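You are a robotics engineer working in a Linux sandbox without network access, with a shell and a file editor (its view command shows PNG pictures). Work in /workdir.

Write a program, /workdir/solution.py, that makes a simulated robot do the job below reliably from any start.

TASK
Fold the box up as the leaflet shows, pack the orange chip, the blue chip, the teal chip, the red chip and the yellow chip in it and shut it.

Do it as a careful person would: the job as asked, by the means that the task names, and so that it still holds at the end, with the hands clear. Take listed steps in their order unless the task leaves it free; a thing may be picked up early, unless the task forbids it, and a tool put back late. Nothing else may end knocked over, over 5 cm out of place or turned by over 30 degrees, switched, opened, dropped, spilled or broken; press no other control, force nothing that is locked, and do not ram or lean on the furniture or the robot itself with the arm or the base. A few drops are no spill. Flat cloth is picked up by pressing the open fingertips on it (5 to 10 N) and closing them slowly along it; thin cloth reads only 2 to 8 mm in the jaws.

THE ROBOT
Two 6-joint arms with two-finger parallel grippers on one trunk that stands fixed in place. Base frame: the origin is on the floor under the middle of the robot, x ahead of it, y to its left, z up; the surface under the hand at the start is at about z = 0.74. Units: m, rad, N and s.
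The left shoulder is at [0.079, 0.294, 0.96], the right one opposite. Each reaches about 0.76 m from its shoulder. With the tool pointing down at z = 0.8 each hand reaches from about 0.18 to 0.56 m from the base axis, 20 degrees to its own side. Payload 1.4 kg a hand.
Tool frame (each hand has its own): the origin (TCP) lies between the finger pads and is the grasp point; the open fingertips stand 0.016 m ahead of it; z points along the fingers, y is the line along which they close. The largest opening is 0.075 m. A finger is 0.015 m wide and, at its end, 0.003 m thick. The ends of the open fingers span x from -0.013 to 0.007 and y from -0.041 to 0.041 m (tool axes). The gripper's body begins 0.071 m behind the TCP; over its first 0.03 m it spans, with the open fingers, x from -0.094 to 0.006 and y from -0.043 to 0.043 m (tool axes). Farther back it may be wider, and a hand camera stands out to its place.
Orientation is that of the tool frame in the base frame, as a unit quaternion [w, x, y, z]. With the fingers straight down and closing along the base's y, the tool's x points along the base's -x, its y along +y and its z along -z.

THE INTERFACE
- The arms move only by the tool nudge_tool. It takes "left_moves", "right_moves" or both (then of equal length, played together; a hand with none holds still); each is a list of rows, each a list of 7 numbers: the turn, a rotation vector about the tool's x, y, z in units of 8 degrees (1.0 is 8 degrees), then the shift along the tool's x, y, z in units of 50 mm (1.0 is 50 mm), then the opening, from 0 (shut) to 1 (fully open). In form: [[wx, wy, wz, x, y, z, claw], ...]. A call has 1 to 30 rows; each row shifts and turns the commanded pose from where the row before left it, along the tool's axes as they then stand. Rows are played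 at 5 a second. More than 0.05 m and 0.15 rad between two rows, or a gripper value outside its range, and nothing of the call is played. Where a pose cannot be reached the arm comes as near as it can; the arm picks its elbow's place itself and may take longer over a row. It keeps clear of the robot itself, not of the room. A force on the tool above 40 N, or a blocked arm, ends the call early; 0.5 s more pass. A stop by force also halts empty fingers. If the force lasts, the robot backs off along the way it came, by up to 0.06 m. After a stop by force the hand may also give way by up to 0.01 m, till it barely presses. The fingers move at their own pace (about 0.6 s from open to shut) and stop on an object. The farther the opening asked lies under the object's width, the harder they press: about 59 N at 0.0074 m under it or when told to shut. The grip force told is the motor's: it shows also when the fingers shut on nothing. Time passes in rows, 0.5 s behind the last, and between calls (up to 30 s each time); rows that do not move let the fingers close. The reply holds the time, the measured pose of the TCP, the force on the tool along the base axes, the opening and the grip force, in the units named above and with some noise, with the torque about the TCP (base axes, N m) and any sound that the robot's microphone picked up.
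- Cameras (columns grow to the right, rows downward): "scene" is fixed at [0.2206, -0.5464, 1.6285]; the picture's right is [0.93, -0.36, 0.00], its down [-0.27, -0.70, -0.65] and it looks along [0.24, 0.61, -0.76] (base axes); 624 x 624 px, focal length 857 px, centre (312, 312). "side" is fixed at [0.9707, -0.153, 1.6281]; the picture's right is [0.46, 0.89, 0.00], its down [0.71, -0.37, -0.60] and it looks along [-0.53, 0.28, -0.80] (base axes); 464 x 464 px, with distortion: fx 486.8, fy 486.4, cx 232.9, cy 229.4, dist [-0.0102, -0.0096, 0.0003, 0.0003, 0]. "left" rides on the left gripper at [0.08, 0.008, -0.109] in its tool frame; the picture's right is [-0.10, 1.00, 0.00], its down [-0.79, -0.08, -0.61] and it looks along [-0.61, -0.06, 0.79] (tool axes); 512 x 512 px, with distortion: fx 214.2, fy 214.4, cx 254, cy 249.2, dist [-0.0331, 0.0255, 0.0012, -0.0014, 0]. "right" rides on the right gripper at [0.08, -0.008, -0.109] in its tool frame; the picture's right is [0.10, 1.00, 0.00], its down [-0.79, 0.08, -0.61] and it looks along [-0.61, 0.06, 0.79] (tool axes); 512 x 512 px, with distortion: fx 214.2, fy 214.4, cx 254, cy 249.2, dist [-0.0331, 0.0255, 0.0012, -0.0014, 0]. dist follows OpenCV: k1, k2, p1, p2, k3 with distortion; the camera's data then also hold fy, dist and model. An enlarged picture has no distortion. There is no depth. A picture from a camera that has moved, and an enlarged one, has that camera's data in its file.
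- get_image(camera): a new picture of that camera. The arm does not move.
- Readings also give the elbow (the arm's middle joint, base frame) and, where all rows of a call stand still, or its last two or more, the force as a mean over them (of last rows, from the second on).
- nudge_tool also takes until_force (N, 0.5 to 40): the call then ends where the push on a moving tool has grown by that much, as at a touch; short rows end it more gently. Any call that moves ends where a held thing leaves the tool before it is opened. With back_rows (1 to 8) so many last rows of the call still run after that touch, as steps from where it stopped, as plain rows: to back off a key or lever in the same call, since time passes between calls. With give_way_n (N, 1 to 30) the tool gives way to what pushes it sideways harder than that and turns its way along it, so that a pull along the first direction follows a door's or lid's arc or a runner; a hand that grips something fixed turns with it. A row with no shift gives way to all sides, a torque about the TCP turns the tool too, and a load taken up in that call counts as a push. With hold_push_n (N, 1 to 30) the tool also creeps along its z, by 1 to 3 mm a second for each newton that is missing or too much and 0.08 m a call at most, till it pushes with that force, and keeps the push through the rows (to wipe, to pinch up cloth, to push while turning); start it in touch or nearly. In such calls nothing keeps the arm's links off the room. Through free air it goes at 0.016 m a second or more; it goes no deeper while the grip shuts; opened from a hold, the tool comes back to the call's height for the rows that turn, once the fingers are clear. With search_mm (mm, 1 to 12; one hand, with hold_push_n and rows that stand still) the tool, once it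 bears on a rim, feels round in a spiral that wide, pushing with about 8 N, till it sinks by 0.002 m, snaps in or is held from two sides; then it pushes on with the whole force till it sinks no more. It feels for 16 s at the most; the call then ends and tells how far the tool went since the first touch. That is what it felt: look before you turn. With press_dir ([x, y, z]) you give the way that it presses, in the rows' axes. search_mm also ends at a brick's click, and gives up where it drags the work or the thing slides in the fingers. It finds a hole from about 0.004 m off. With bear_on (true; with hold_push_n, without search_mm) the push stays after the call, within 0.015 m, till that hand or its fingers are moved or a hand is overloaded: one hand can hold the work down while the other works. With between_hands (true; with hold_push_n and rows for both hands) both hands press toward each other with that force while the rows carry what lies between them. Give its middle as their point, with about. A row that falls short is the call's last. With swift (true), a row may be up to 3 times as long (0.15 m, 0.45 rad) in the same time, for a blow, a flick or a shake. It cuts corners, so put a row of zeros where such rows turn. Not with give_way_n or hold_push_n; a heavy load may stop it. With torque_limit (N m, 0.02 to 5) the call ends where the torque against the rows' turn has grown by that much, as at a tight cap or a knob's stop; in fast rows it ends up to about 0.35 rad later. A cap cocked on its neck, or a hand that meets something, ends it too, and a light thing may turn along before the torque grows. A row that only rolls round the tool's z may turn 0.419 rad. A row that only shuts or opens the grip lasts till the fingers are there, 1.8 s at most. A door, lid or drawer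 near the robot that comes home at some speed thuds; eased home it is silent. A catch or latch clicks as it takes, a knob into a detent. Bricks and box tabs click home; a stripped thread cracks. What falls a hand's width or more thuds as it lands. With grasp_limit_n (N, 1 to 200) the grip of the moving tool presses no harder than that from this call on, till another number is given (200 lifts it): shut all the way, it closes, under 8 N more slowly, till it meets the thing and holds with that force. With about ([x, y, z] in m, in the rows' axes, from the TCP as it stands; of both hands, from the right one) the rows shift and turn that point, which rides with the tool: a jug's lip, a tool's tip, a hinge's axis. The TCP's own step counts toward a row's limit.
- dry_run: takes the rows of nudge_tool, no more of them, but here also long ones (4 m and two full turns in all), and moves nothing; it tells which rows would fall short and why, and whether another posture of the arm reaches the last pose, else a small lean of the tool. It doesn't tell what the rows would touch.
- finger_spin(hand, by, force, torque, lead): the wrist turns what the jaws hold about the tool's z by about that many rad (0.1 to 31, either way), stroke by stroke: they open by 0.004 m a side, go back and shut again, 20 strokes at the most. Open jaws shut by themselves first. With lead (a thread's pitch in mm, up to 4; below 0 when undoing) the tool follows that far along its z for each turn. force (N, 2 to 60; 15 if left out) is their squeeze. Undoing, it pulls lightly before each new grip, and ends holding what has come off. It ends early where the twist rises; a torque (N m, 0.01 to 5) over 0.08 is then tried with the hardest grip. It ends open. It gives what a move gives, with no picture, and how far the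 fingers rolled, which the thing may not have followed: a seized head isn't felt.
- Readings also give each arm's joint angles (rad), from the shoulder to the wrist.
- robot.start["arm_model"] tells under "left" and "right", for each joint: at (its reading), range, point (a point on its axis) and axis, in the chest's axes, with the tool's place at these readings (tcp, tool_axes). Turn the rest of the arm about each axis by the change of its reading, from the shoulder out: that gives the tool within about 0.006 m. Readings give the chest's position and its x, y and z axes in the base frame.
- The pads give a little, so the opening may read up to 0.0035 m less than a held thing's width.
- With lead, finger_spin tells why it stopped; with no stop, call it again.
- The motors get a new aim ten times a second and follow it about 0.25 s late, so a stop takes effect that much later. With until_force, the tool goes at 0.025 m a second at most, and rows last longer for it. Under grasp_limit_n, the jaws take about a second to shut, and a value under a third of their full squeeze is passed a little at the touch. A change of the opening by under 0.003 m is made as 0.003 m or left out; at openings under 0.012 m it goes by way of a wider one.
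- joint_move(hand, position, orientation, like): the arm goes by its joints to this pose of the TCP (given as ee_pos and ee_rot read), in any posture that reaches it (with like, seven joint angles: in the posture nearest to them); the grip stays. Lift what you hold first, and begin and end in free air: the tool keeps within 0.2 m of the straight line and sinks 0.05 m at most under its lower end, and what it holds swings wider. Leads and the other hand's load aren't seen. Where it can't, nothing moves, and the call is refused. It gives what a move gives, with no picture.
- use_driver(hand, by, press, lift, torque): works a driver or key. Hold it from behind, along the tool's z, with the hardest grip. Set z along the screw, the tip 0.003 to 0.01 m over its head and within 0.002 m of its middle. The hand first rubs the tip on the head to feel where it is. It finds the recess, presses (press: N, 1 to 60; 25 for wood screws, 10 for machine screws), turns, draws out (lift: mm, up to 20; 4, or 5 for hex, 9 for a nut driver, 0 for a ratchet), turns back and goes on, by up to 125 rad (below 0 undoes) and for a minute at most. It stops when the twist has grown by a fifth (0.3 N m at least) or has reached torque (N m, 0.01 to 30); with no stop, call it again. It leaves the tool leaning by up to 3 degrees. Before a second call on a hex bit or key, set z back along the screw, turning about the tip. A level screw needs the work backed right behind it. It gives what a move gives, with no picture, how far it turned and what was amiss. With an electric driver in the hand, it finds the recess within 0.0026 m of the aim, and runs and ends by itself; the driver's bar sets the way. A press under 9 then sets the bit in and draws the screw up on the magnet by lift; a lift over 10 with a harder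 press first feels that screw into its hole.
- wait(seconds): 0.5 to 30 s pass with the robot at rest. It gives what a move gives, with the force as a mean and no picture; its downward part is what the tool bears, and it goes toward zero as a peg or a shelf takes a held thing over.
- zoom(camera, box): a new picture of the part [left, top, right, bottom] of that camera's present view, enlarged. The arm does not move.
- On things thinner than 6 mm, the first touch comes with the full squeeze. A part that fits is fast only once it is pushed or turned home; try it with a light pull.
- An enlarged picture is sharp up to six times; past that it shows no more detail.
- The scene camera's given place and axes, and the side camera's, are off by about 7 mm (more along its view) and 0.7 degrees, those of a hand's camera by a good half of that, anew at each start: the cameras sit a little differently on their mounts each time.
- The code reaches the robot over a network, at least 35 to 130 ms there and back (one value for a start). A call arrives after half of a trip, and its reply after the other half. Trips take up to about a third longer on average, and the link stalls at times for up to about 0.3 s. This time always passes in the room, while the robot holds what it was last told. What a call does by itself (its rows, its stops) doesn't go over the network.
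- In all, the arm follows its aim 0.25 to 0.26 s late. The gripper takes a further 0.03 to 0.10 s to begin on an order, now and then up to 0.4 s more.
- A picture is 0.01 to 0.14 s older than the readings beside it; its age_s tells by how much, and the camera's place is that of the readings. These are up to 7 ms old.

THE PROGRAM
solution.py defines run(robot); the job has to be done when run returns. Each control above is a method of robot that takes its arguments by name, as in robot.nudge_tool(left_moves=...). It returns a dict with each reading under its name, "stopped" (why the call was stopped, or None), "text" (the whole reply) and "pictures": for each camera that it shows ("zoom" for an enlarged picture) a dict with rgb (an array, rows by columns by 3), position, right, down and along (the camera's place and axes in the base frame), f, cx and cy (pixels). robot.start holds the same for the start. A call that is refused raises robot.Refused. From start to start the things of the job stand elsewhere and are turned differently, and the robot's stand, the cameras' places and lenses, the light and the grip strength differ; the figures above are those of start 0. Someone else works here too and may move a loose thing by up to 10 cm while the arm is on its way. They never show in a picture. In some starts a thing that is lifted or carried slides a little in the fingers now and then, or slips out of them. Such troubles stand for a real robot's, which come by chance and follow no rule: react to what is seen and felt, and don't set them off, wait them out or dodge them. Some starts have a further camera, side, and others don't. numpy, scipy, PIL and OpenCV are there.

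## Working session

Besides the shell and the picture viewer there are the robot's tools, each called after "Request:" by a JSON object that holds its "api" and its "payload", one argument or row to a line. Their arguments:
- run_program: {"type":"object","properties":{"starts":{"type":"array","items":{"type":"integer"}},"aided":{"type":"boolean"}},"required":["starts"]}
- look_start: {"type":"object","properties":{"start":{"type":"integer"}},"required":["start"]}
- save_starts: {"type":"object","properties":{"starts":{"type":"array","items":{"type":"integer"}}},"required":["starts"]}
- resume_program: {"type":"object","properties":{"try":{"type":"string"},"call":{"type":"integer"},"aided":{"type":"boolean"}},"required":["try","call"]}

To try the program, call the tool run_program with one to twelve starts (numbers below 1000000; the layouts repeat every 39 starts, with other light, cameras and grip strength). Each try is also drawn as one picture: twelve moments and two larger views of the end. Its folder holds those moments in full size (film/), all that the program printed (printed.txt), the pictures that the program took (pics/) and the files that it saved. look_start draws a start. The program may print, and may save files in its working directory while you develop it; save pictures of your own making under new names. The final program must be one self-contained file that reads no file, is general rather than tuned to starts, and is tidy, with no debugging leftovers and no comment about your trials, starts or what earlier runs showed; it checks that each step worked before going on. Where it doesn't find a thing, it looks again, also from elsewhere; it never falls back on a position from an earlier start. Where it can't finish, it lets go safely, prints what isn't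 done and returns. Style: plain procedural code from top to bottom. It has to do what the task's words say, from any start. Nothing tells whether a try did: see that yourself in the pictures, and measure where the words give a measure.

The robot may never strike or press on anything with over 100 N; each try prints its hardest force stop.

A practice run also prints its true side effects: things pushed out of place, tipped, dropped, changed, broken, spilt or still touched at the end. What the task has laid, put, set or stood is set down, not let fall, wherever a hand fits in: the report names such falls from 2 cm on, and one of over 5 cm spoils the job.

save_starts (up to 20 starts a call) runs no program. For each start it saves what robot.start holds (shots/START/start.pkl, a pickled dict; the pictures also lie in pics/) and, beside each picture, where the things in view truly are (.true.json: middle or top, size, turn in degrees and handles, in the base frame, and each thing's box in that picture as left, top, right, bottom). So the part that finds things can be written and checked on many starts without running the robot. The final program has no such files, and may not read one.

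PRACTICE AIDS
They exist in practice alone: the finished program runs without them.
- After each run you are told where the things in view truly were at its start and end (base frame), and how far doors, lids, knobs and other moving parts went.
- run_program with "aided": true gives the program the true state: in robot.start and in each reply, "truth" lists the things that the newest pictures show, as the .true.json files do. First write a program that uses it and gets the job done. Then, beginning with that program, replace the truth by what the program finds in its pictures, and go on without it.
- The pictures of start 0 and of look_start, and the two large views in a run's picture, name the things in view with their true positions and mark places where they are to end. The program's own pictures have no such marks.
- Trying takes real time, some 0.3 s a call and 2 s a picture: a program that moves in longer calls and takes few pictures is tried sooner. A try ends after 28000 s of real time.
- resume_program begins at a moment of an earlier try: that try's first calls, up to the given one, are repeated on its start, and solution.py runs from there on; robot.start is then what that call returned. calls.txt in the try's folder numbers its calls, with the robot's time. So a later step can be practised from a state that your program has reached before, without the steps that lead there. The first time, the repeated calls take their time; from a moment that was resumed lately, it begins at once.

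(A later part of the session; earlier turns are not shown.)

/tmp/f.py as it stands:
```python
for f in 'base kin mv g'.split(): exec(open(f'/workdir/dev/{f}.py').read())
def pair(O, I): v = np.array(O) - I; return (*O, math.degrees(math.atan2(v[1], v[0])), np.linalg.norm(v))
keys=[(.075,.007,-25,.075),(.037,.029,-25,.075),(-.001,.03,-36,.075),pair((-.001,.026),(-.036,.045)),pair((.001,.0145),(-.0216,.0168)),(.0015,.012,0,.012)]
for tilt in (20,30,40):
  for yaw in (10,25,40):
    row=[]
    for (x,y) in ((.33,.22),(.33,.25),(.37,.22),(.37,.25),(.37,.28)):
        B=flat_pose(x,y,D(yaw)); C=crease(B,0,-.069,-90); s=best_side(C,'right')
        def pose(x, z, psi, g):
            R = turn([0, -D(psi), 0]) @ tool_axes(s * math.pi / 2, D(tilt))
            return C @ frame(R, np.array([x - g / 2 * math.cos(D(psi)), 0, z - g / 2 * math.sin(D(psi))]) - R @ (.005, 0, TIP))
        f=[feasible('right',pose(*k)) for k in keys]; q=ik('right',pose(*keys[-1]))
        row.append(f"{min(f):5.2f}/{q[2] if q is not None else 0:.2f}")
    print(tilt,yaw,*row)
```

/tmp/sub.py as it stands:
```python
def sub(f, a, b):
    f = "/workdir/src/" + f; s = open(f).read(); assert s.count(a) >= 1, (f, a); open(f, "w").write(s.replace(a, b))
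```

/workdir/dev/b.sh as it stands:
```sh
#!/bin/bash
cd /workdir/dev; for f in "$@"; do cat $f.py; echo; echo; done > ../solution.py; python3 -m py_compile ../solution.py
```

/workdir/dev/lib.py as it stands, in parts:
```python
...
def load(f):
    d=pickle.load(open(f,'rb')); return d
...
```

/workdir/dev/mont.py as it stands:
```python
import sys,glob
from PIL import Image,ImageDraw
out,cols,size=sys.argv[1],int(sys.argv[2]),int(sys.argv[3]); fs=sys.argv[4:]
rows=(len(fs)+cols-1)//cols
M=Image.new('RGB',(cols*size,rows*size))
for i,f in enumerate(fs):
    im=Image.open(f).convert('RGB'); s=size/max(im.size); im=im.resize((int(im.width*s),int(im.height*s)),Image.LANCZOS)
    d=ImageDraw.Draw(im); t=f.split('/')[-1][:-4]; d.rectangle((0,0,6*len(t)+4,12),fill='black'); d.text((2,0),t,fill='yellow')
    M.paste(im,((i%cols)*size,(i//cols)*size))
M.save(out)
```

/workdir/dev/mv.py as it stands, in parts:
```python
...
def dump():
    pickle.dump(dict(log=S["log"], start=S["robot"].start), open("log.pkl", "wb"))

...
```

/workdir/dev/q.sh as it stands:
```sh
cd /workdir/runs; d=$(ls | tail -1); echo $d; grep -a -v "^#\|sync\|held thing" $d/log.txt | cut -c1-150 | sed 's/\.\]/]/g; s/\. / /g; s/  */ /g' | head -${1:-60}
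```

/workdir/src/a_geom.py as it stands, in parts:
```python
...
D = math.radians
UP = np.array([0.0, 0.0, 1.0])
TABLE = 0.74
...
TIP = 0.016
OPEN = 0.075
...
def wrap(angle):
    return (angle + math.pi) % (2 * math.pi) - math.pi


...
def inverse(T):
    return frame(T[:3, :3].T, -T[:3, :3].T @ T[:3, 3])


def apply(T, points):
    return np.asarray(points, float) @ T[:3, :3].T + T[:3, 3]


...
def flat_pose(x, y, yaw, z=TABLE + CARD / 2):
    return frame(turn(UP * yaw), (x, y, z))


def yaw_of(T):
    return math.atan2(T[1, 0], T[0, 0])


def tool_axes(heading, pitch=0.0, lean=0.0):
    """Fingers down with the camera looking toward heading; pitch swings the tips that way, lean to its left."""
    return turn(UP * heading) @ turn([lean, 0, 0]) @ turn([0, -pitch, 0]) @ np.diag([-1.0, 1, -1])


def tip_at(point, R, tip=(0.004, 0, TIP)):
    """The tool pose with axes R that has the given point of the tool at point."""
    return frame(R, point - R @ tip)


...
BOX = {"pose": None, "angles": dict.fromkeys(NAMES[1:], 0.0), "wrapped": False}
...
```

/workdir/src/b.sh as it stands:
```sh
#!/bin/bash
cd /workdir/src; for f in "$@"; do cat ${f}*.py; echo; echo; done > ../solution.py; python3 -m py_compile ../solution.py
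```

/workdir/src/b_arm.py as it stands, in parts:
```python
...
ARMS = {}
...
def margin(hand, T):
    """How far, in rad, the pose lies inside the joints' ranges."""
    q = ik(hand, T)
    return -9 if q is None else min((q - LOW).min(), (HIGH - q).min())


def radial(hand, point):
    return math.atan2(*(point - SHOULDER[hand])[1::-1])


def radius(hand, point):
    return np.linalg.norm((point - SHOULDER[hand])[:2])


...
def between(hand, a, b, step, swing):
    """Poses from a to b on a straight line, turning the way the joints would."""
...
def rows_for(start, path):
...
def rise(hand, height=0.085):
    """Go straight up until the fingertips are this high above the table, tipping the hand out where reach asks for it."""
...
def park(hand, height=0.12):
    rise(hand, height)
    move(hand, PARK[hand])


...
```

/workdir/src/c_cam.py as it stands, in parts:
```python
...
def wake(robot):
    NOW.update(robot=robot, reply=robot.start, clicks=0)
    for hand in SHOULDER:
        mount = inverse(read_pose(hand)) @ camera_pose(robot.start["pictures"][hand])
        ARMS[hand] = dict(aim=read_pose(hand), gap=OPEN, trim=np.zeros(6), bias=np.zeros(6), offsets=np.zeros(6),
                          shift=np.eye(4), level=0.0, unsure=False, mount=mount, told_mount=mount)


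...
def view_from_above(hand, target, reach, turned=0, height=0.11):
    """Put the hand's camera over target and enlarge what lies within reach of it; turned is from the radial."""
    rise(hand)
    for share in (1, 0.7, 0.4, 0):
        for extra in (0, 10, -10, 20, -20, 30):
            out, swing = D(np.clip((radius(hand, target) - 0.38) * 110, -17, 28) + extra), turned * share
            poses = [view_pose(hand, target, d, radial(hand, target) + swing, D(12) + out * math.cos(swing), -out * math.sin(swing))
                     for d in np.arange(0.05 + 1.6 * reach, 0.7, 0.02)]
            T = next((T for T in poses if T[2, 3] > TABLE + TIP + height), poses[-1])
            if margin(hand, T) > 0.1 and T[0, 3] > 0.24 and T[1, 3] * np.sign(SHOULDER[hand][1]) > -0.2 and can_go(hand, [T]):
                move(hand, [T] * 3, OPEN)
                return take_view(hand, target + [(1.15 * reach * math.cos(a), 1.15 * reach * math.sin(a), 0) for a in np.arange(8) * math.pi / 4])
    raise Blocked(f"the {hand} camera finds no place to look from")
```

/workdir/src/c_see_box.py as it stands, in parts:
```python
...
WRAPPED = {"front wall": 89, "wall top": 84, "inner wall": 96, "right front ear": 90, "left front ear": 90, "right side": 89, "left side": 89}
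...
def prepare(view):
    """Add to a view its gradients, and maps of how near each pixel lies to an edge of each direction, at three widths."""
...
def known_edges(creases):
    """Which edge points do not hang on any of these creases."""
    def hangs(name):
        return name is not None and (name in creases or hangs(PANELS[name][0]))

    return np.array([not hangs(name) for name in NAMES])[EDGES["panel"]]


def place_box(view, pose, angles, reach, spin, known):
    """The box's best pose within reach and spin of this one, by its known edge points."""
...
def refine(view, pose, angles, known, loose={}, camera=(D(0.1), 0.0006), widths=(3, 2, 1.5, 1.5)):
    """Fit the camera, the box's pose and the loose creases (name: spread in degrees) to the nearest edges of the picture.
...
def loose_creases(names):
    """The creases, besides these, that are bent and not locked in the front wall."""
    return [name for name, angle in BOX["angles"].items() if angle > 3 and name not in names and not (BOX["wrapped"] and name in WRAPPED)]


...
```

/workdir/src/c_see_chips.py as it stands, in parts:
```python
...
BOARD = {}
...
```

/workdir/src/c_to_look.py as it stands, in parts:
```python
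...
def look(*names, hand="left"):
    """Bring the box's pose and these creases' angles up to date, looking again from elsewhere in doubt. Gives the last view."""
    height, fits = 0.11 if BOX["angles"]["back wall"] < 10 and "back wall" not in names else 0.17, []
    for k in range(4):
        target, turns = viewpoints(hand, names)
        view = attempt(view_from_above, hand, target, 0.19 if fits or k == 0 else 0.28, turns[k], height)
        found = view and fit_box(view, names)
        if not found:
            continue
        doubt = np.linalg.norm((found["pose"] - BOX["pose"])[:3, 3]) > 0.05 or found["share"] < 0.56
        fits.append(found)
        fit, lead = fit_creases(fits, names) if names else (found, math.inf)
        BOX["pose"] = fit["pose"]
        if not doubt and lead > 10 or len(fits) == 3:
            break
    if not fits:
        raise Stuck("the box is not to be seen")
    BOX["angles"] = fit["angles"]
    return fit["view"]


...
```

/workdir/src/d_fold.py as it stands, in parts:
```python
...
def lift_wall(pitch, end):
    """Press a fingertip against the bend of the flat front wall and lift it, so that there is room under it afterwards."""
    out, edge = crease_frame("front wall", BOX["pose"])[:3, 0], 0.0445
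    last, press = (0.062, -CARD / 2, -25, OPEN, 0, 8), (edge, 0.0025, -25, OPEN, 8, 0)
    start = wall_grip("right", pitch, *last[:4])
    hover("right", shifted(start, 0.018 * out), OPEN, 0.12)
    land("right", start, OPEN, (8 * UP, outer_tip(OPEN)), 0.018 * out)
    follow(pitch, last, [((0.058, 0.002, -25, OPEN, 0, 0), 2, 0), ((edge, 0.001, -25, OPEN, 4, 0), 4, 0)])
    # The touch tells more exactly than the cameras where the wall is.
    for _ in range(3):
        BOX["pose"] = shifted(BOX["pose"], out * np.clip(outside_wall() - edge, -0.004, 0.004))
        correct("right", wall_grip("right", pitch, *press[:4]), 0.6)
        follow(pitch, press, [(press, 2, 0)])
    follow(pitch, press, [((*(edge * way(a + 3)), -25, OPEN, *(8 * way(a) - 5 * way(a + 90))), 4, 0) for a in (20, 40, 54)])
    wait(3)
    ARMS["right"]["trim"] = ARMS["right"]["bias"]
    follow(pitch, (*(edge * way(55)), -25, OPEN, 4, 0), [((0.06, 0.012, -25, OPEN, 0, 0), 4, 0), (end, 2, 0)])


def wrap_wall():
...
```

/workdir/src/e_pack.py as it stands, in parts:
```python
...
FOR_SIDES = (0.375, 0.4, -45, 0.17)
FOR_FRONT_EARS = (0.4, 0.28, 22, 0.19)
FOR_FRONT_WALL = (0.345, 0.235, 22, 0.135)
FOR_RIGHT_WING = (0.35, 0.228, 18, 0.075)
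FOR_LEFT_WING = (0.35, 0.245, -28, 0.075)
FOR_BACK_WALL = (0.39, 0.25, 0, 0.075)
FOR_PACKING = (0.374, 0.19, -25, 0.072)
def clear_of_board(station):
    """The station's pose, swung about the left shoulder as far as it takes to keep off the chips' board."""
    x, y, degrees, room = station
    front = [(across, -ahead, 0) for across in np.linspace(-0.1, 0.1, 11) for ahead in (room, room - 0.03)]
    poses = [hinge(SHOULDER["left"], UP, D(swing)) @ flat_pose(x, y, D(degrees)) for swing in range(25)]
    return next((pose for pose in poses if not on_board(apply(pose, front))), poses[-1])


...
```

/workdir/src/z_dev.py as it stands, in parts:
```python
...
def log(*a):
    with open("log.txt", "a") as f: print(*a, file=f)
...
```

Request:
{"api": "resume_program", "payload": {
  "try": "112_start61",
  "call": 487,
  "aided": true
}}

```text
start 61: the program ran to its end; ended at 1142 s after 109 calls; force stops 0; side effects: none; picture: runs/120_start61/film.png
truly, at the start (base frame, m): box middle [0.437, 0.172, 0.741], turned -66.0 degrees; orange chip middle [0.663, -0.286, 0.757], turned 66.0 degrees; box inside top [0.438, 0.173, 0.743], turned -66.0 degrees; blue chip middle [0.664, -0.186, 0.757], turned 61.0 degrees; teal chip middle [0.585, -0.246, 0.757], turned 63.0 degrees; red chip middle [0.586, -0.146, 0.757], turned 67.0 degrees; yellow chip middle [0.506, -0.207, 0.757], turned 60.0 degrees; box inner wall middle [0.306, 0.114, 0.741], turned to 0.0 degrees (shut 90.0, open 0.0); box wall top middle [0.329, 0.124, 0.741], turned to -0.0 degrees (shut 90.0, open 0.0); box front wall middle [0.353, 0.135, 0.741], turned to -0.0 degrees (shut 90.0, open 0.0); box right front ear middle [0.399, 0.025, 0.741], turned to -0.0 degrees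 (shut 90.0, open 0.0); box left front ear middle [0.302, 0.242, 0.741], turned to -0.0 degrees (shut 90.0, open 0.0); box right side middle [0.485, 0.063, 0.741], turned to 0.0 degrees (shut 90.0, open 0.0); box left side middle [0.388, 0.281, 0.741], turned to 0.0 degrees (shut 90.0, open 0.0); box back wall middle [0.52, 0.21, 0.741], turned to -0.0 degrees (shut 90.0, open 0.0); box right back ear middle [0.568, 0.101, 0.741], turned to 0.0 degrees (shut 90.0, open 0.0)
truly, at the end (base frame, m): box middle [0.344, 0.232, 0.741], turned 22.0 degrees; orange chip middle [0.663, -0.286, 0.757], turned 66.0 degrees; box inside top [0.344, 0.233, 0.743], turned 22.0 degrees; blue chip middle [0.664, -0.186, 0.757], turned 61.0 degrees; teal chip middle [0.585, -0.246, 0.757], turned 63.0 degrees; red chip middle [0.586, -0.146, 0.757], turned 67.0 degrees; yellow chip middle [0.506, -0.207, 0.757], turned 60.0 degrees; box wall top middle [0.369, 0.17, 0.787], turned to 80.3 degrees (shut 90.0, open 0.0); box inner wall middle [0.367, 0.174, 0.766], turned to 98.6 degrees (shut 90.0, open 0.0); box front wall middle [0.37, 0.167, 0.764], turned to 89.4 degrees (shut 90.0, open 0.0); box left back ear middle [0.253, 0.269, 0.764], turned to 83.8 degrees (shut 90.0, open 0.0); box left side middle [0.254, 0.196, 0.764], turned to 88.8 degrees (shut 90.0, open 0.0); box left front ear middle [0.305, 0.145, 0.765], turned to 89.6 degrees (shut 90.0, open 0.0); box right back ear middle [0.386, 0.321, 0.764], turned to 84.1 degrees (shut 90.0, open 0.0); box right front ear middle [0.432, 0.195, 0.765], turned to 89.6 degrees (shut 90.0, open 0.0); box right side middle [0.435, 0.267, 0.764], turned to 88.8 degrees (shut 90.0, open 0.0)
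truly, parts that move: box inner wall turns from 90 (shut) to 0 (open) degrees: 0 at the start, 0 to 108.6 on the way, 98.6 at the end; box wall top turns from 90 (shut) to 0 (open) degrees: -0 at the start, -0 to 97.3 on the way, 80.3 at the end; box front wall turns from 90 (shut) to 0 (open) degrees: -0 at the start, -0 to 90.6 on the way, 89.4 at the end; box right front ear turns from 90 (shut) to 0 (open) degrees: -0 at the start, -0 to 94.9 on the way, 89.6 at the end; box left front ear turns from 90 (shut) to 0 (open) degrees: -0 at the start, -0 to 93.1 on the way, 89.6 at the end; box right side turns from 90 (shut) to 0 (open) degrees: 0 at the start, 0 to 88.8 on the way, 88.8 at the end; box left side turns from 90 (shut) to 0 (open) degrees: 0 at the start, 0 to 90.5 on the way, 88.8 at the end; box back wall turns from 90 (shut) to 0 (open) degrees: -0 at the start, -0.2 to 0.2 on the way, 0 at the end
```

```bash
cd /workdir; dev/q.sh 50
```

```text
120_start61
resume dt 0.0
 BLOCKED wrap_wall dev [1325, 1816]
L 543 wrap_wall(fw43/50 wt74/69 iw45/35)
L 547 (fw51)
 > 583 heard: click, click
L 596 wrap_wall(fw93 wt80 iw96)
```

```bash
cd /workdir; rm -f runs/11[3-9]_start61/state_*.pkl runs/120_start61/state_*.pkl; ls runs/112_start65/views | tail -4; tail -12 runs/112_start65/log.txt | cut -c1-220; cat dev/vm.py; python3 dev/vm.py 2 600 runs/112_start65/views/0495.pkl $(ls runs/112_start65/views/*.pkl | tail -2 | head -1)
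```

```text
0422.pkl
0432.pkl
0436.pkl
0495.pkl
# 432 [0.343 0.244] 22 wt=71 rs=83 rfe=78 rbe=82 ls=85 lfe=84 lbe=89 | true wt=70 rfe=78 rs=83 lfe=84 ls=85 rbe=82 lbe=87
L 436 (fw2)
# 436 [0.343 0.245] 21 fw=2 wt=71 rs=82 rfe=77 rbe=81 ls=85 lfe=83 lbe=88 | true wt=70 rfe=78 rs=83 lfe=84 ls=85 rbe=82 lbe=87
   > 471 stopped in row 3 (right hand): the held thing left the tool; the commanded pose is now the measured one
   > 474 stopped in row 3 (right hand): the held thing left the tool; the commanded pose is now the measured one
   sync 485 right was off [-1.  -0.5  0.3 -0.7  3.1  5.6] 
   sync 487 right was off [-1.6 -1.7  0.7 -8.   7.  -2. ] 
   sync 492 left was off [-0.1 -1.7  1.6 -5.8 -0.2  3.7] 
   BLOCKED view_from_above the left camera finds no place to look from [472]
   BLOCKED view_from_above the left camera finds no place to look from [472]
   BLOCKED view_from_above the left camera finds no place to look from [472]
   ERR Stuck('the box is not to be seen') [('fold_front_wall', 1563), ('look', 1664), ('look', 948)]
import sys,pickle,cv2,numpy as np
# vm.py cols size files... -> /tmp/m.png montage of dumped views
cols,size=int(sys.argv[1]),int(sys.argv[2]); ims=[]
for f in sys.argv[3:]:
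    d=pickle.load(open(f,'rb')); im=cv2.resize(d['view']['rgb'],(size,size),interpolation=cv2.INTER_AREA); cv2.putText(im,f.split('start')[-1].replace('/views/',':')[:-4],(2,14),0,.5,(255,255,0),1); ims.append(im)
ims+=[ims[0]*0]*(-len(ims)%cols)
cv2.imwrite('/tmp/m.png',np.vstack([np.hstack(ims[i:i+cols]) for i in range(0,len(ims),cols)])[...,::-1])
```

View /tmp/m.png

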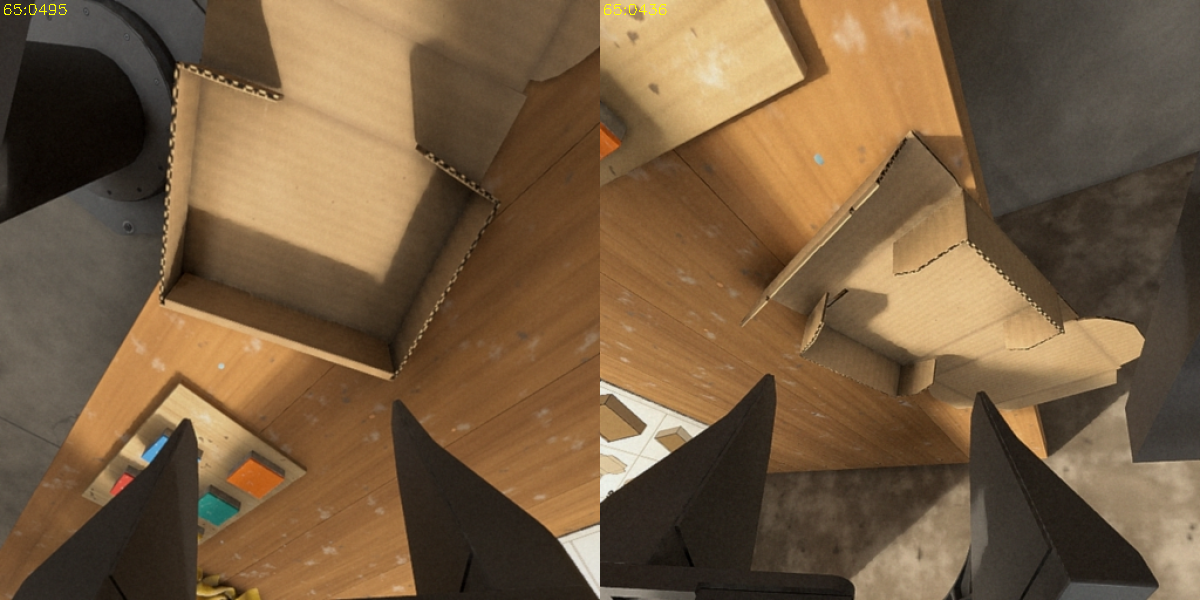

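```bash
cd /workdir; cat > /tmp/t.py <<'E'
import pickle,sys,glob,time
src="".join(open(f).read()+"\n" for p in ("a_","b_","c_","d_","e_") for f in sorted(glob.glob(f"/workdir/src/{p}*.py")))
exec(src)
for f in sorted(glob.glob("/workdir/runs/1[01]*/views/*.pkl")):
    if not any(k in f for k in ("/109_","/112_")): continue
    d=pickle.load(open(f,"rb"))
    if d["kind"]!="look" or len(d["names"] or ())!=3 or d["names"][0]!="front wall": continue
    BOX.update(d["before"]); view=prepare(d["view"]); names=d["names"]
    known=known_edges(names); out=[]
    for ang in (BOX["angles"], {**BOX["angles"],**WRAPPED}):
        pose=place_box(view,BOX["pose"],ang,0.03,12,known)
        fit=refine(view,pose,ang,known,dict.fromkeys(loose_creases(names),3))
        e=inverse(d["true_pose"])@d["gauge"]@fit["pose"]
        out.append("%.2f (%.0f,%.0f)"%(fit["share"],*e[:2,3]*1000))
    print(f.split("runs/")[1], out, [round(d["true_angles"][n]) for n in names], "fw before", round(BOX["angles"]["front wall"]))
E
python3 /tmp/t.py
```

```text
109_start43/views/0496.pkl ['0.47 (1,1)', '0.67 (1,-0)'] [90, 70, 107] fw before 0
109_start43/views/0509.pkl ['0.69 (2,1)', '0.58 (2,1)'] [89, 83, 96] fw before 100
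109_start44/views/0538.pkl ['0.43 (-1,-1)', '0.74 (-0,-2)'] [90, 70, 108] fw before 0
109_start44/views/0548.pkl ['0.74 (0,-2)', '0.66 (0,-3)'] [90, 80, 99] fw before 89
109_start45/views/0571.pkl ['0.51 (2,-1)', '0.63 (2,-1)'] [90, 70, 107] fw before -1
109_start45/views/0583.pkl ['0.74 (2,-1)', '0.72 (2,-1)'] [90, 86, 93] fw before 90
109_start47/views/0529.pkl ['0.69 (1,-1)', '0.58 (1,-2)'] [53, 70, 9] fw before 2
109_start47/views/0587.pkl ['0.59 (1,-1)', '0.65 (1,-3)'] [90, 70, 107] fw before 53
109_start47/views/0600.pkl ['0.74 (1,-1)', '0.70 (1,-2)'] [90, 80, 99] fw before 89
109_start48/views/0476.pkl ['0.48 (1,-0)', '0.68 (0,-1)'] [90, 70, 108] fw before 1
109_start48/views/0488.pkl ['0.74 (0,-0)', '0.73 (0,-0)'] [89, 81, 98] fw before 90
109_start51/views/0496.pkl ['0.44 (-2,0)', '0.72 (1,1)'] [90, 70, 107] fw before 1
109_start51/views/0499.pkl ['0.55 (2,0)', '0.83 (2,1)'] [90, 70, 107] fw before 1
109_start51/views/0510.pkl ['0.67 (1,-1)', '0.79 (1,-0)'] [89, 82, 97] fw before 90
109_start52/views/0507.pkl ['0.43 (4,-1)', '0.68 (-0,-5)'] [90, 70, 107] fw before -1
109_start52/views/0510.pkl ['0.51 (0,-6)', '0.84 (1,-1)'] [90, 70, 107] fw before -1
109_start52/views/0520.pkl ['0.66 (-0,-2)', '0.64 (-0,-3)'] [89, 81, 98] fw before 99
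109_start55/views/0476.pkl ['0.40 (5,3)', '0.78 (0,1)'] [90, 70, 107] fw before 2
109_start55/views/0479.pkl ['0.50 (3,-1)', '0.85 (-0,-0)'] [90, 70, 107] fw before 2
109_start55/views/0542.pkl ['0.57 (2,1)', '0.77 (1,1)'] [90, 70, 107] fw before 88
109_start55/views/0555.pkl ['0.73 (1,0)', '0.78 (1,-0)'] [89, 80, 98] fw before 89
109_start56/views/0502.pkl ['0.44 (-2,-0)', '0.75 (1,-1)'] [89, 81, 98] fw before 0
109_start56/views/0505.pkl ['0.55 (4,-5)', '0.76 (2,0)'] [89, 81, 98] fw before 0
109_start62/views/0638.pkl ['0.43 (-3,-5)', '0.71 (-1,-2)'] [52, 62, 54] fw before 0
109_start62/views/0641.pkl ['0.43 (1,-4)', '0.76 (1,-3)'] [52, 62, 54] fw before 0
109_start62/views/0703.pkl ['0.70 (0,-3)', '0.68 (-0,-1)'] [53, 59, 55] fw before 50
109_start62/views/0761.pkl ['0.66 (-1,-4)', '0.70 (-1,-2)'] [53, 58, 56] fw before 51
109_start62/views/0819.pkl ['0.42 (-0,-5)', '0.57 (-1,-4)'] [83, 61, 59] fw before 51
109_start62/views/0822.pkl ['0.75 (-0,-2)', '0.76 (0,-2)'] [83, 61, 59] fw before 51
109_start62/views/0880.pkl ['0.69 (-0,-3)', '0.55 (1,-3)'] [84, 61, 60] fw before 79
109_start62/views/0936.pkl ['0.60 (0,-2)', '0.63 (2,-4)'] [54, 58, 58] fw before 88
109_start62/views/0993.pkl ['0.51 (2,-2)', '0.42 (2,-2)'] [14, 90, 87] fw before 50
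109_start78/views/0515.pkl ['0.48 (1,0)', '0.67 (-1,-2)'] [89, 81, 98] fw before 0
112_start53/views/0624.pkl ['0.64 (-0,-2)', '0.80 (-0,-1)'] [89, 83, 96] fw before 1
112_start57/views/0527.pkl ['0.53 (0,-3)', '0.55 (0,-3)'] [52, 54, 61] fw before -2
112_start57/views/0596.pkl ['0.61 (-0,-2)', '0.60 (-0,-2)'] [53, 53, 64] fw before 52
112_start57/views/0655.pkl ['0.67 (1,-1)', '0.67 (0,-1)'] [52, 52, 64] fw before 52
112_start57/views/0714.pkl ['0.64 (0,-1)', '0.56 (-0,-4)'] [52, 52, 64] fw before 52
112_start57/views/0774.pkl ['0.65 (0,-2)', '0.67 (0,-2)'] [53, 52, 64] fw before 52
112_start57/views/0833.pkl ['0.66 (0,-2)', '0.60 (-0,-3)'] [53, 52, 64] fw before 52
112_start57/views/0894.pkl ['0.60 (0,-3)', '0.55 (-0,-3)'] [52, 51, 64] fw before 52
112_start58/views/0548.pkl ['0.49 (4,-1)', '0.64 (1,-4)'] [90, 70, 108] fw before 0
112_start58/views/0551.pkl ['0.43 (2,-3)', '0.73 (2,-1)'] [90, 70, 108] fw before 0
112_start58/views/0554.pkl ['0.54 (1,-3)', '0.66 (2,-2)'] [90, 70, 108] fw before 0
112_start58/views/0566.pkl ['0.61 (2,-1)', '0.64 (2,-4)'] [89, 80, 99] fw before 92
112_start59/views/0518.pkl ['0.78 (0,-1)', '0.52 (0,-3)'] [0, 58, -2] fw before 0
112_start59/views/0615.pkl ['0.42 (3,-1)', '0.80 (-0,-1)'] [89, 82, 96] fw before -2
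112_start59/views/0618.pkl ['0.58 (3,-6)', '0.90 (1,-1)'] [89, 82, 96] fw before -2
112_start60/views/0552.pkl ['0.51 (1,-1)', '0.74 (1,-1)'] [53, 61, 55] fw before 1
112_start60/views/0614.pkl ['0.66 (2,-1)', '0.73 (1,0)'] [89, 81, 98] fw before 53
112_start61/views/0545.pkl ['0.55 (1,0)', '0.58 (3,-1)'] [52, 62, 54] fw before 0
112_start61/views/0604.pkl ['0.66 (1,0)', '0.62 (1,0)'] [52, 59, 56] fw before 52
112_start61/views/0663.pkl ['0.67 (1,-0)', '0.59 (1,-1)'] [53, 59, 57] fw before 52
112_start61/views/0722.pkl ['0.70 (1,-1)', '0.58 (1,-4)'] [53, 59, 57] fw before 52
112_start61/views/0791.pkl ['0.64 (1,-0)', '0.60 (1,-0)'] [53, 59, 57] fw before 52
112_start61/views/0850.pkl ['0.68 (1,-1)', '0.59 (1,-4)'] [53, 59, 57] fw before 53
112_start61/views/0909.pkl ['0.64 (1,-0)', '0.61 (1,0)'] [53, 59, 57] fw before 53
112_start62/views/0531.pkl ['0.44 (5,-1)', '0.75 (0,-2)'] [89, 71, 104] fw before 0
112_start62/views/0534.pkl ['0.46 (1,-4)', '0.87 (1,-2)'] [89, 71, 104] fw before 0
112_start62/views/0548.pkl ['0.82 (1,-2)', '0.83 (1,-1)'] [54, 60, 56] fw before 93
112_start62/views/0617.pkl ['0.79 (-0,-1)', '0.71 (-1,-1)'] [53, 59, 55] fw before 52
112_start62/views/0678.pkl ['0.70 (0,-1)', '0.84 (0,-1)'] [90, 70, 108] fw before 54
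112_start62/views/0691.pkl ['0.83 (1,-1)', '0.83 (1,-1)'] [89, 80, 99] fw before 90
112_start63/views/0534.pkl ['0.42 (0,-1)', '0.70 (0,-1)'] [90, 70, 106] fw before 2
112_start63/views/0548.pkl ['0.73 (0,-1)', '0.68 (1,-2)'] [89, 80, 99] fw before 90
112_start64/views/0564.pkl ['0.52 (1,-1)', '0.69 (1,-1)'] [54, 62, 54] fw before -1
112_start64/views/0623.pkl ['0.73 (0,-2)', '0.65 (0,-2)'] [53, 60, 54] fw before 54
112_start64/views/0682.pkl ['0.57 (0,-4)', '0.61 (0,-1)'] [53, 59, 55] fw before 54
112_start64/views/0751.pkl ['0.73 (0,-2)', '0.63 (-0,-1)'] [53, 59, 55] fw before 52
112_start64/views/0810.pkl ['0.73 (1,-1)', '0.66 (0,-1)'] [53, 59, 55] fw before 53
112_start64/views/0869.pkl ['0.71 (1,-2)', '0.65 (0,-2)'] [53, 60, 55] fw before 53
112_start64/views/0928.pkl ['0.74 (-0,-2)', '0.62 (-1,-1)'] [53, 59, 55] fw before 53
112_start65/views/0495.pkl ['0.42 (3,1)', '0.68 (1,-1)'] [89, 70, 104] fw before 2
112_start67/views/0535.pkl ['0.43 (4,-0)', '0.85 (-0,-1)'] [90, 70, 107] fw before 0
112_start67/views/0538.pkl ['0.58 (1,-3)', '0.86 (1,-2)'] [90, 70, 107] fw before 0
112_start67/views/0550.pkl ['0.83 (-0,-2)', '0.85 (-0,-1)'] [89, 82, 97] fw before 91
112_start68/views/0487.pkl ['0.50 (-0,-0)', '0.71 (-0,-0)'] [90, 70, 108] fw before 2
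112_start68/views/0500.pkl ['0.76 (-0,0)', '0.60 (-0,-3)'] [89, 81, 98] fw before 89
```

```bash
cd /workdir/src; cat > /tmp/e.py <<'E'
exec(open('/tmp/sub.py').read())
sub("d_fold.py", '''    ARMS["right"]["trim"] = ARMS["right"]["bias"]
    rise("right", 0.07)
''', '''    ARMS["right"]["trim"] = ARMS["right"]["bias"]
    BOX["angles"].update(WRAPPED)
    rise("right", 0.07)
''')
sub("c_cam.py", '''    for share in (1, 0.7, 0.4, 0):
''', '''    for far, share in ((1, 1), (1, 0.7), (1, 0.4), (1, 0), (0.65, 1), (0.65, 0)):
''')
sub("c_cam.py", "np.arange(0.05 + 1.6 * reach, 0.7, 0.02)", "np.arange(0.05 + 1.6 * reach * far, 0.7, 0.02)")
sub("c_to_look.py", "0.19 if fits or k == 0 else 0.28", "0.19 if fits or k % 2 == 0 else 0.28")
E
python3 /tmp/e.py; cat > x3.py <<'E'
def run(robot):
    wake(robot); park("right"); C = pickle.load(open("/workdir/dev/chips.pkl", "rb")); texts = {}
    for L, chips in C.items():
        for colour, (x, y, yaw) in chips.items():
            point = np.array([x, y, TABLE + .009])
            if x > .285 and radius("right", point) < .6: continue
            hs = sorted((D(yaw) + k * math.pi / 2 for k in range(4)), key=lambda a: -math.cos(a - radial("right", point) - 0.2)); out = []
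            for a in hs[:3]:
                s = ""
                for p in ((36, 27, 18, 9, 0) if x < .3 else (36, 45, 55)):
                    Ts = [tip_at(point + (0.006 + dz) * UP, tool_axes(a, D(p)), (0.003, 0, TIP)) for dz in (.06, -.003)]
                    if min(margin("right", T) for T in Ts) < .03: s += "j"; continue
                    aims = [ARMS["right"]["aim"]] + Ts
                    path = [(pose, OPEN) for u, v in zip(aims, aims[1:]) for pose in between("right", u, v, 0.05, 0.14)[::-3][::-1]]
                    t = robot.dry_run(right_moves=rows_for(aims[0], path))["text"]
                    s += "b" if "short" in t else "+"
                    if "short" in t: texts[re.sub(r"[\d.]+", "#", t)[:200]] = t
                out.append("%4d %s" % (math.degrees(wrap(a - radial("right", point))), s))
            log(L, colour, "%.3f %.3f r%.2f" % (x, y, radius("right", point)), *out)
    for t in list(texts.values())[:4]: log(t[:300])
E
python3 -c "
import pickle; C=pickle.load(open('/workdir/dev/chips.pkl','rb')); print(C[21])"; ./b.sh a_ b_ c_ d_ e_ z_ x3
```

```text
{'orange': (0.225, -0.145, -81.0), 'blue': (0.279, -0.229, -86.0), 'teal': (0.312, -0.135, -84.0), 'red': (0.366, -0.219, -80.0), 'yellow': (0.4, -0.125, -87.0)}
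```

Request:
{"api": "run_program", "payload": {
  "starts": [21],
  "aided": true
}}

```text
start 21: the program ran to its end; ended at 16 s after 173 calls; force stops 0; side effects: none; picture: runs/121_start21/film.png
truly, at the start (base frame, m): box middle [0.373, 0.125, 0.741], turned 35.0 degrees; orange chip middle [0.225, -0.145, 0.757], turned -81.0 degrees; box inside top [0.372, 0.127, 0.743], turned 35.0 degrees; blue chip middle [0.279, -0.229, 0.757], turned -86.0 degrees; teal chip middle [0.312, -0.135, 0.757], turned -84.0 degrees; red chip middle [0.366, -0.219, 0.757], turned -80.0 degrees; yellow chip middle [0.4, -0.125, 0.757], turned -87.0 degrees; box left side middle [0.276, 0.057, 0.741], turned to 0.0 degrees (shut 90.0, open 0.0); chip board middle [0.317, -0.179, 0.744], turned -84.0 degrees; box left front ear middle [0.331, -0.02, 0.741], turned to -0.0 degrees (shut 90.0, open 0.0); box front wall middle [0.426, 0.051, 0.741], turned to -0.0 degrees (shut 90.0, open 0.0); box left back ear middle [0.224, 0.131, 0.741], turned to 0.0 degrees (shut 90.0, open 0.0); box back wall middle [0.32, 0.2, 0.741], turned to -0.0 degrees (shut 90.0, open 0.0); box wall top middle [0.441, 0.029, 0.741], turned to -0.0 degrees (shut 90.0, open 0.0); yellow cloth middle [0.461, -0.359, 0.757], its own corners [[0.449, -0.377, 0.754], [0.337, -0.355, 0.749], [0.501, -0.299, 0.741], [0.576, -0.405, 0.741]], 28% lying open; box inner wall middle [0.456, 0.009, 0.741], turned to 0.0 degrees (shut 90.0, open 0.0)
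truly, at the end (base frame, m): box middle [0.373, 0.125, 0.741], turned 35.0 degrees; orange chip middle [0.225, -0.145, 0.757], turned -81.0 degrees; box inside top [0.372, 0.127, 0.743], turned 35.0 degrees; blue chip middle [0.279, -0.229, 0.757], turned -86.0 degrees; teal chip middle [0.312, -0.135, 0.757], turned -84.0 degrees; red chip middle [0.366, -0.219, 0.757], turned -80.0 degrees; yellow chip middle [0.4, -0.125, 0.757], turned -87.0 degrees; box left side middle [0.276, 0.057, 0.741], turned to 0.0 degrees (shut 90.0, open 0.0); yellow cloth middle [0.461, -0.359, 0.757], its own corners [[0.449, -0.377, 0.754], [0.337, -0.355, 0.749], [0.501, -0.299, 0.741], [0.576, -0.405, 0.741]], 28% lying open; box left front ear middle [0.331, -0.02, 0.741], turned to -0.0 degrees (shut 90.0, open 0.0); box front wall middle [0.426, 0.051, 0.741], turned to -0.0 degrees (shut 90.0, open 0.0); box left back ear middle [0.224, 0.131, 0.741], turned to 0.0 degrees (shut 90.0, open 0.0); box back wall middle [0.32, 0.2, 0.741], turned to -0.0 degrees (shut 90.0, open 0.0); chip board middle [0.317, -0.179, 0.744], turned -84.0 degrees; box wall top middle [0.441, 0.029, 0.741], turned to -0.0 degrees (shut 90.0, open 0.0); box inner wall middle [0.456, 0.009, 0.741], turned to 0.0 degrees (shut 90.0, open 0.0)
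truly, parts that move: box left side turns from 90 (shut) to 0 (open) degrees: 0 at the start, 0 to 0 on the way, 0 at the end; box left front ear turns from 90 (shut) to 0 (open) degrees: -0 at the start, -0 to -0 on the way, -0 at the end; box front wall turns from 90 (shut) to 0 (open) degrees: -0 at the start, -0 to -0 on the way, -0 at the end; box left back ear turns from 90 (shut) to 0 (open) degrees: 0 at the start, 0 to 0 on the way, 0 at the end; box back wall turns from 90 (shut) to 0 (open) degrees: -0 at the start, -0 to -0 on the way, -0 at the end; box wall top turns from 90 (shut) to 0 (open) degrees: -0 at the start, -0 to -0 on the way, -0 at the end; box inner wall turns from 90 (shut) to 0 (open) degrees: 0 at the start, 0 to 0 on the way, 0 at the end
```

```bash
cd /workdir; cat runs/$(ls runs | tail -1)/log.txt | cut -c1-300 | head -70
```

```text
2 orange 0.248 -0.029 r0.33   40 ++bbb  -49 bbbbb  130 jjjjj
10 orange 0.250 -0.068 r0.30   34 +++bb  -55 bbb++  124 jjjjj
10 blue 0.281 -0.164 r0.26   48 +++++  -41 bbb++  138 jjjjj
11 yellow 0.589 0.043 r0.63  -21 +bb   68 jjj -111 jjj
12 orange 0.257 -0.189 r0.23  -28 bbb++   61 +++++ -118 jjj++
14 orange 0.272 0.010 r0.38   55 bbbbb  -34 bbbbb  145 jjjjj
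21 orange 0.225 -0.145 r0.23   55 bbbbb  -34 bbb++  145 jjjjj
21 blue 0.279 -0.229 r0.23  -13 bbb++   76 +++++ -103 jj+++
22 orange 0.663 -0.286 r0.60  -25 +++   64 jjj -115 jjj
22 blue 0.664 -0.186 r0.61   50 j++  -39 j++  140 jjj
23 blue 0.527 0.077 r0.60   26 +++  -63 jjj  116 jjj
27 yellow 0.252 -0.245 r0.20  -12 jbb++   77 +++++ -102 jj+++
29 orange 0.279 -0.145 r0.27  -28 bbb++   61 +++++ -118 jjj++
30 orange 0.262 -0.202 r0.22   -5 jbb++   84 +++++  -95 j++++
34 orange 0.278 -0.008 r0.36   34 +bbbb  -55 bbbbb  124 jjjjj
35 yellow 0.613 0.034 r0.65  -29 j+b   60 jjj -119 jjj
36 orange 0.240 -0.155 r0.23  -26 bbb++   63 +++bb -116 jjj++
37 orange 0.282 -0.195 r0.25  -19 bbb++   70 +++++ -109 jj+++
38 yellow 0.243 -0.149 r0.24   40 +++++  -49 bbb++  130 jjjjj
right hand would fall short: row 3, 4 (row 3: the arm would meet the other arm; short by 0.055 m and 0.087 rad; another posture of the arm reaches the last pose)
right hand would fall short: row 4, 5, 6 (row 4: the arm would meet the other arm; short by 0.018 m and 0.105 rad; another posture of the arm reaches the last pose)
right hand would fall short: row 4 (row 4: the arm would meet the robot's body; short by 0.062 m and 0.0 rad; no clear posture reaches the last pose from here)
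right hand would fall short: row 3, 4 (row 3: the arm would meet the other arm; short by 0.06 m and 0.07 rad; no clear posture reaches the last pose from here; it does with the tool turned by [0.192, 0.175, 0.0] rad about the base axes)
```

```bash
cd /workdir/src; sed -i 's/wake(robot); park("right");/wake(robot); park("right"); park("left");/; s/s += "b" if "short" in t else "+"/s += ("o" if "other arm" in t else "b" if "body" in t else "r") if "short" in t else "+"/' x3.py; ./b.sh a_ b_ c_ d_ e_ z_ x3
```

```text
(no output)
```

Request:
{"api": "run_program", "payload": {
  "starts": [21],
  "aided": true
}}

```text
start 21: the program ran to its end; ended at 20 s after 174 calls; force stops 0; side effects: none; picture: runs/122_start21/film.png
truly, at the start (base frame, m): box middle [0.373, 0.125, 0.741], turned 35.0 degrees; orange chip middle [0.225, -0.145, 0.757], turned -81.0 degrees; box inside top [0.372, 0.127, 0.743], turned 35.0 degrees; blue chip middle [0.279, -0.229, 0.757], turned -86.0 degrees; teal chip middle [0.312, -0.135, 0.757], turned -84.0 degrees; red chip middle [0.366, -0.219, 0.757], turned -80.0 degrees; yellow chip middle [0.4, -0.125, 0.757], turned -87.0 degrees; box left side middle [0.276, 0.057, 0.741], turned to 0.0 degrees (shut 90.0, open 0.0); chip board middle [0.317, -0.179, 0.744], turned -84.0 degrees; box left front ear middle [0.331, -0.02, 0.741], turned to -0.0 degrees (shut 90.0, open 0.0); box front wall middle [0.426, 0.051, 0.741], turned to -0.0 degrees (shut 90.0, open 0.0); box left back ear middle [0.224, 0.131, 0.741], turned to 0.0 degrees (shut 90.0, open 0.0); box back wall middle [0.32, 0.2, 0.741], turned to -0.0 degrees (shut 90.0, open 0.0); box wall top middle [0.441, 0.029, 0.741], turned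 to -0.0 degrees (shut 90.0, open 0.0); yellow cloth middle [0.461, -0.359, 0.757], its own corners [[0.449, -0.377, 0.754], [0.337, -0.355, 0.749], [0.501, -0.299, 0.741], [0.576, -0.405, 0.741]], 28% lying open; box inner wall middle [0.456, 0.009, 0.741], turned to 0.0 degrees (shut 90.0, open 0.0)
truly, at the end (base frame, m): box middle [0.373, 0.125, 0.741], turned 35.0 degrees; orange chip middle [0.225, -0.145, 0.757], turned -81.0 degrees; box inside top [0.372, 0.127, 0.743], turned 35.0 degrees; blue chip middle [0.279, -0.229, 0.757], turned -86.0 degrees; teal chip middle [0.312, -0.135, 0.757], turned -84.0 degrees; red chip middle [0.366, -0.219, 0.757], turned -80.0 degrees; yellow chip middle [0.4, -0.125, 0.757], turned -87.0 degrees; yellow cloth middle [0.461, -0.359, 0.757], its own corners [[0.449, -0.377, 0.754], [0.337, -0.355, 0.749], [0.501, -0.299, 0.741], [0.576, -0.405, 0.741]], 28% lying open; chip board middle [0.317, -0.179, 0.744], turned -84.0 degrees; box right lid wing middle [0.358, 0.336, 0.741], turned to 0.0 degrees (shut 90.0, open 0.0); box lid flap middle [0.223, 0.338, 0.741], turned to 0.0 degrees (shut 90.0, open 0.0); box lid middle [0.271, 0.271, 0.741], turned to 0.0 degrees (shut 90.0, open 0.0); box right back ear middle [0.418, 0.269, 0.741], turned to 0.0 degrees (shut 90.0, open 0.0); box left front ear middle [0.331, -0.02, 0.741], turned to -0.0 degrees (shut 90.0, open 0.0); box back wall middle [0.32, 0.2, 0.741], turned to -0.0 degrees (shut 90.0, open 0.0); box inner wall middle [0.456, 0.009, 0.741], turned to 0.0 degrees (shut 90.0, open 0.0)
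truly, parts that move: box left side turns from 90 (shut) to 0 (open) degrees: 0 at the start, 0 to 0 on the way, 0 at the end; box left front ear turns from 90 (shut) to 0 (open) degrees: -0 at the start, -0 to -0 on the way, -0 at the end; box front wall turns from 90 (shut) to 0 (open) degrees: -0 at the start, -0 to -0 on the way, -0 at the end; box left back ear turns from 90 (shut) to 0 (open) degrees: 0 at the start, 0 to 0 on the way, 0 at the end; box back wall turns from 90 (shut) to 0 (open) degrees: -0 at the start, -0 to -0 on the way, -0 at the end; box wall top turns from 90 (shut) to 0 (open) degrees: -0 at the start, -0 to -0 on the way, -0 at the end; box inner wall turns from 90 (shut) to 0 (open) degrees: 0 at the start, 0 to 0 on the way, 0 at the end; box right lid wing turns from 90 (shut) to 0 (open) degrees: 0 at the start, 0 to 0 on the way, 0 at the end
```

```bash
cd /workdir; cat runs/$(ls runs | tail -1)/log.txt | cut -c1-300 | head -70
```

```text
2 orange 0.248 -0.029 r0.33   40 +++++  -49 bbb++  130 jjjjj
10 orange 0.250 -0.068 r0.30   34 +++++  -55 bbb++  124 jjjjj
10 blue 0.281 -0.164 r0.26   48 +++++  -41 bbb++  138 jjjjj
11 yellow 0.589 0.043 r0.63  -21 +++   68 jjj -111 jjj
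12 orange 0.257 -0.189 r0.23  -28 bbb++   61 +++++ -118 jjj++
14 orange 0.272 0.010 r0.38   55 +++++  -34 bbb++  145 jjjjj
21 orange 0.225 -0.145 r0.23   55 bbbbb  -34 bbb++  145 jjjjj
21 blue 0.279 -0.229 r0.23  -13 bbb++   76 +++++ -103 jj+++
22 orange 0.663 -0.286 r0.60  -25 +++   64 jjj -115 jjj
22 blue 0.664 -0.186 r0.61   50 j++  -39 j++  140 jjj
23 blue 0.527 0.077 r0.60   26 +++  -63 jjj  116 jjj
27 yellow 0.252 -0.245 r0.20  -12 jbb++   77 +++++ -102 jj+++
29 orange 0.279 -0.145 r0.27  -28 bbb++   61 +++++ -118 jjj++
30 orange 0.262 -0.202 r0.22   -5 jbb++   84 +++++  -95 j++++
34 orange 0.278 -0.008 r0.36   34 +++++  -55 bbb++  124 jjjjj
35 yellow 0.613 0.034 r0.65  -29 j++   60 jjj -119 jjj
36 orange 0.240 -0.155 r0.23  -26 bbb++   63 +++bb -116 jjj++
37 orange 0.282 -0.195 r0.25  -19 bbb++   70 +++++ -109 jj+++
38 yellow 0.243 -0.149 r0.24   40 +++++  -49 bbb++  130 jjjjj
right hand would fall short: row 3 (row 3: the arm would meet the robot's body; short by 0.062 m and 0.0 rad; no clear posture reaches the last pose from here; it does with the tool turned by [-0.052, 0.524, 0.0] rad about the base axes)
right hand would fall short: row 4 (row 4: the arm would meet the robot's body; short by 0.021 m and 0.0 rad; no clear posture reaches the last pose from here; it does with the tool turned by [0.052, 0.262, 0.0] rad about the base axes)
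right hand would fall short: row 3 (row 3: the arm would meet the robot's body; short by 0.02 m and 0.0 rad; no clear posture reaches the last pose from here; it does with the tool turned by [-0.192, 0.157, -0.052] rad about the base axes)
right hand would fall short: row 3, 4 (row 3: the arm would meet the robot's body; short by 0.014 m and 0.017 rad; no clear posture reaches the last pose from here; it does with the tool turned by [-0.105, 0.506, 0.0] rad about the base axes)
```

```bash
cd /workdir; cat > /tmp/t.py <<'E'
import pickle,sys,glob,time,json
src="".join(open(f).read()+"\n" for p in ("a_","b_","c_","d_","e_") for f in sorted(glob.glob(f"/workdir/src/{p}*.py")))
exec(src)
import matplotlib; matplotlib.use("Agg")
E
python3 /tmp/t.py 2>&1 | tail -1; cat > /tmp/t.py <<'E'
import pickle,sys,glob,time,json
src="".join(open(f).read()+"\n" for p in ("a_","b_","c_","d_","e_") for f in sorted(glob.glob(f"/workdir/src/{p}*.py")))
exec(src)
C=pickle.load(open("/workdir/dev/chips.pkl","rb")); B={}
for L in range(39):
    for f in glob.glob(f"/workdir/shots/{L}/pics/*.true.json"):
        d=json.load(open(f)); d=d if isinstance(d,list) else d.get("things",d)
        for t in d:
            if t["name"]=="chip board": B[L]=(*t["centre"][:2],t["yaw"])
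pickle.dump(B,open("/workdir/dev/boards.pkl","wb"))
for L,(x,y,yaw) in B.items():
    P=flat_pose(x,y,D(yaw)); c=apply(P,[(sx*.09,sy*.13,0) for sx,sy in ((1,1),(1,-1),(-1,-1),(-1,1))])[:,:2]
    if c[:,1].max()>0.06:
        BOARD["pose"]=P
        sw=[round(math.degrees(yaw_of(clear_of_board(s)))-s[2]) for s in (FOR_SIDES,FOR_FRONT_EARS,FOR_FRONT_WALL,FOR_RIGHT_WING,FOR_LEFT_WING,FOR_BACK_WALL,FOR_PACKING)]
        print(L,(x,y,yaw),c.round(3).tolist(),sw)
print(len(B), C[23])
E
python3 /tmp/t.py; python3 dev/mont.py /tmp/m.png 2 600 shots/23/pics/000_scene.png runs/112_start62/film/$(ls runs/112_start62/film | sed -n 9p)
```

```text
ModuleNotFoundError: No module named 'matplotlib'
14 (0.37, -0.006, -72.0) [[0.521, -0.051], [0.274, -0.132], [0.219, 0.039], [0.466, 0.12]] [0, 6, 0, 0, 0, 0, 5]
26 {'orange': (0.533, -0.023, 70.0), 'blue': (0.527, 0.077, 65.0), 'teal': (0.452, 0.011, 67.0), 'red': (0.446, 0.111, 71.0), 'yellow': (0.371, 0.044, 64.0)}
```

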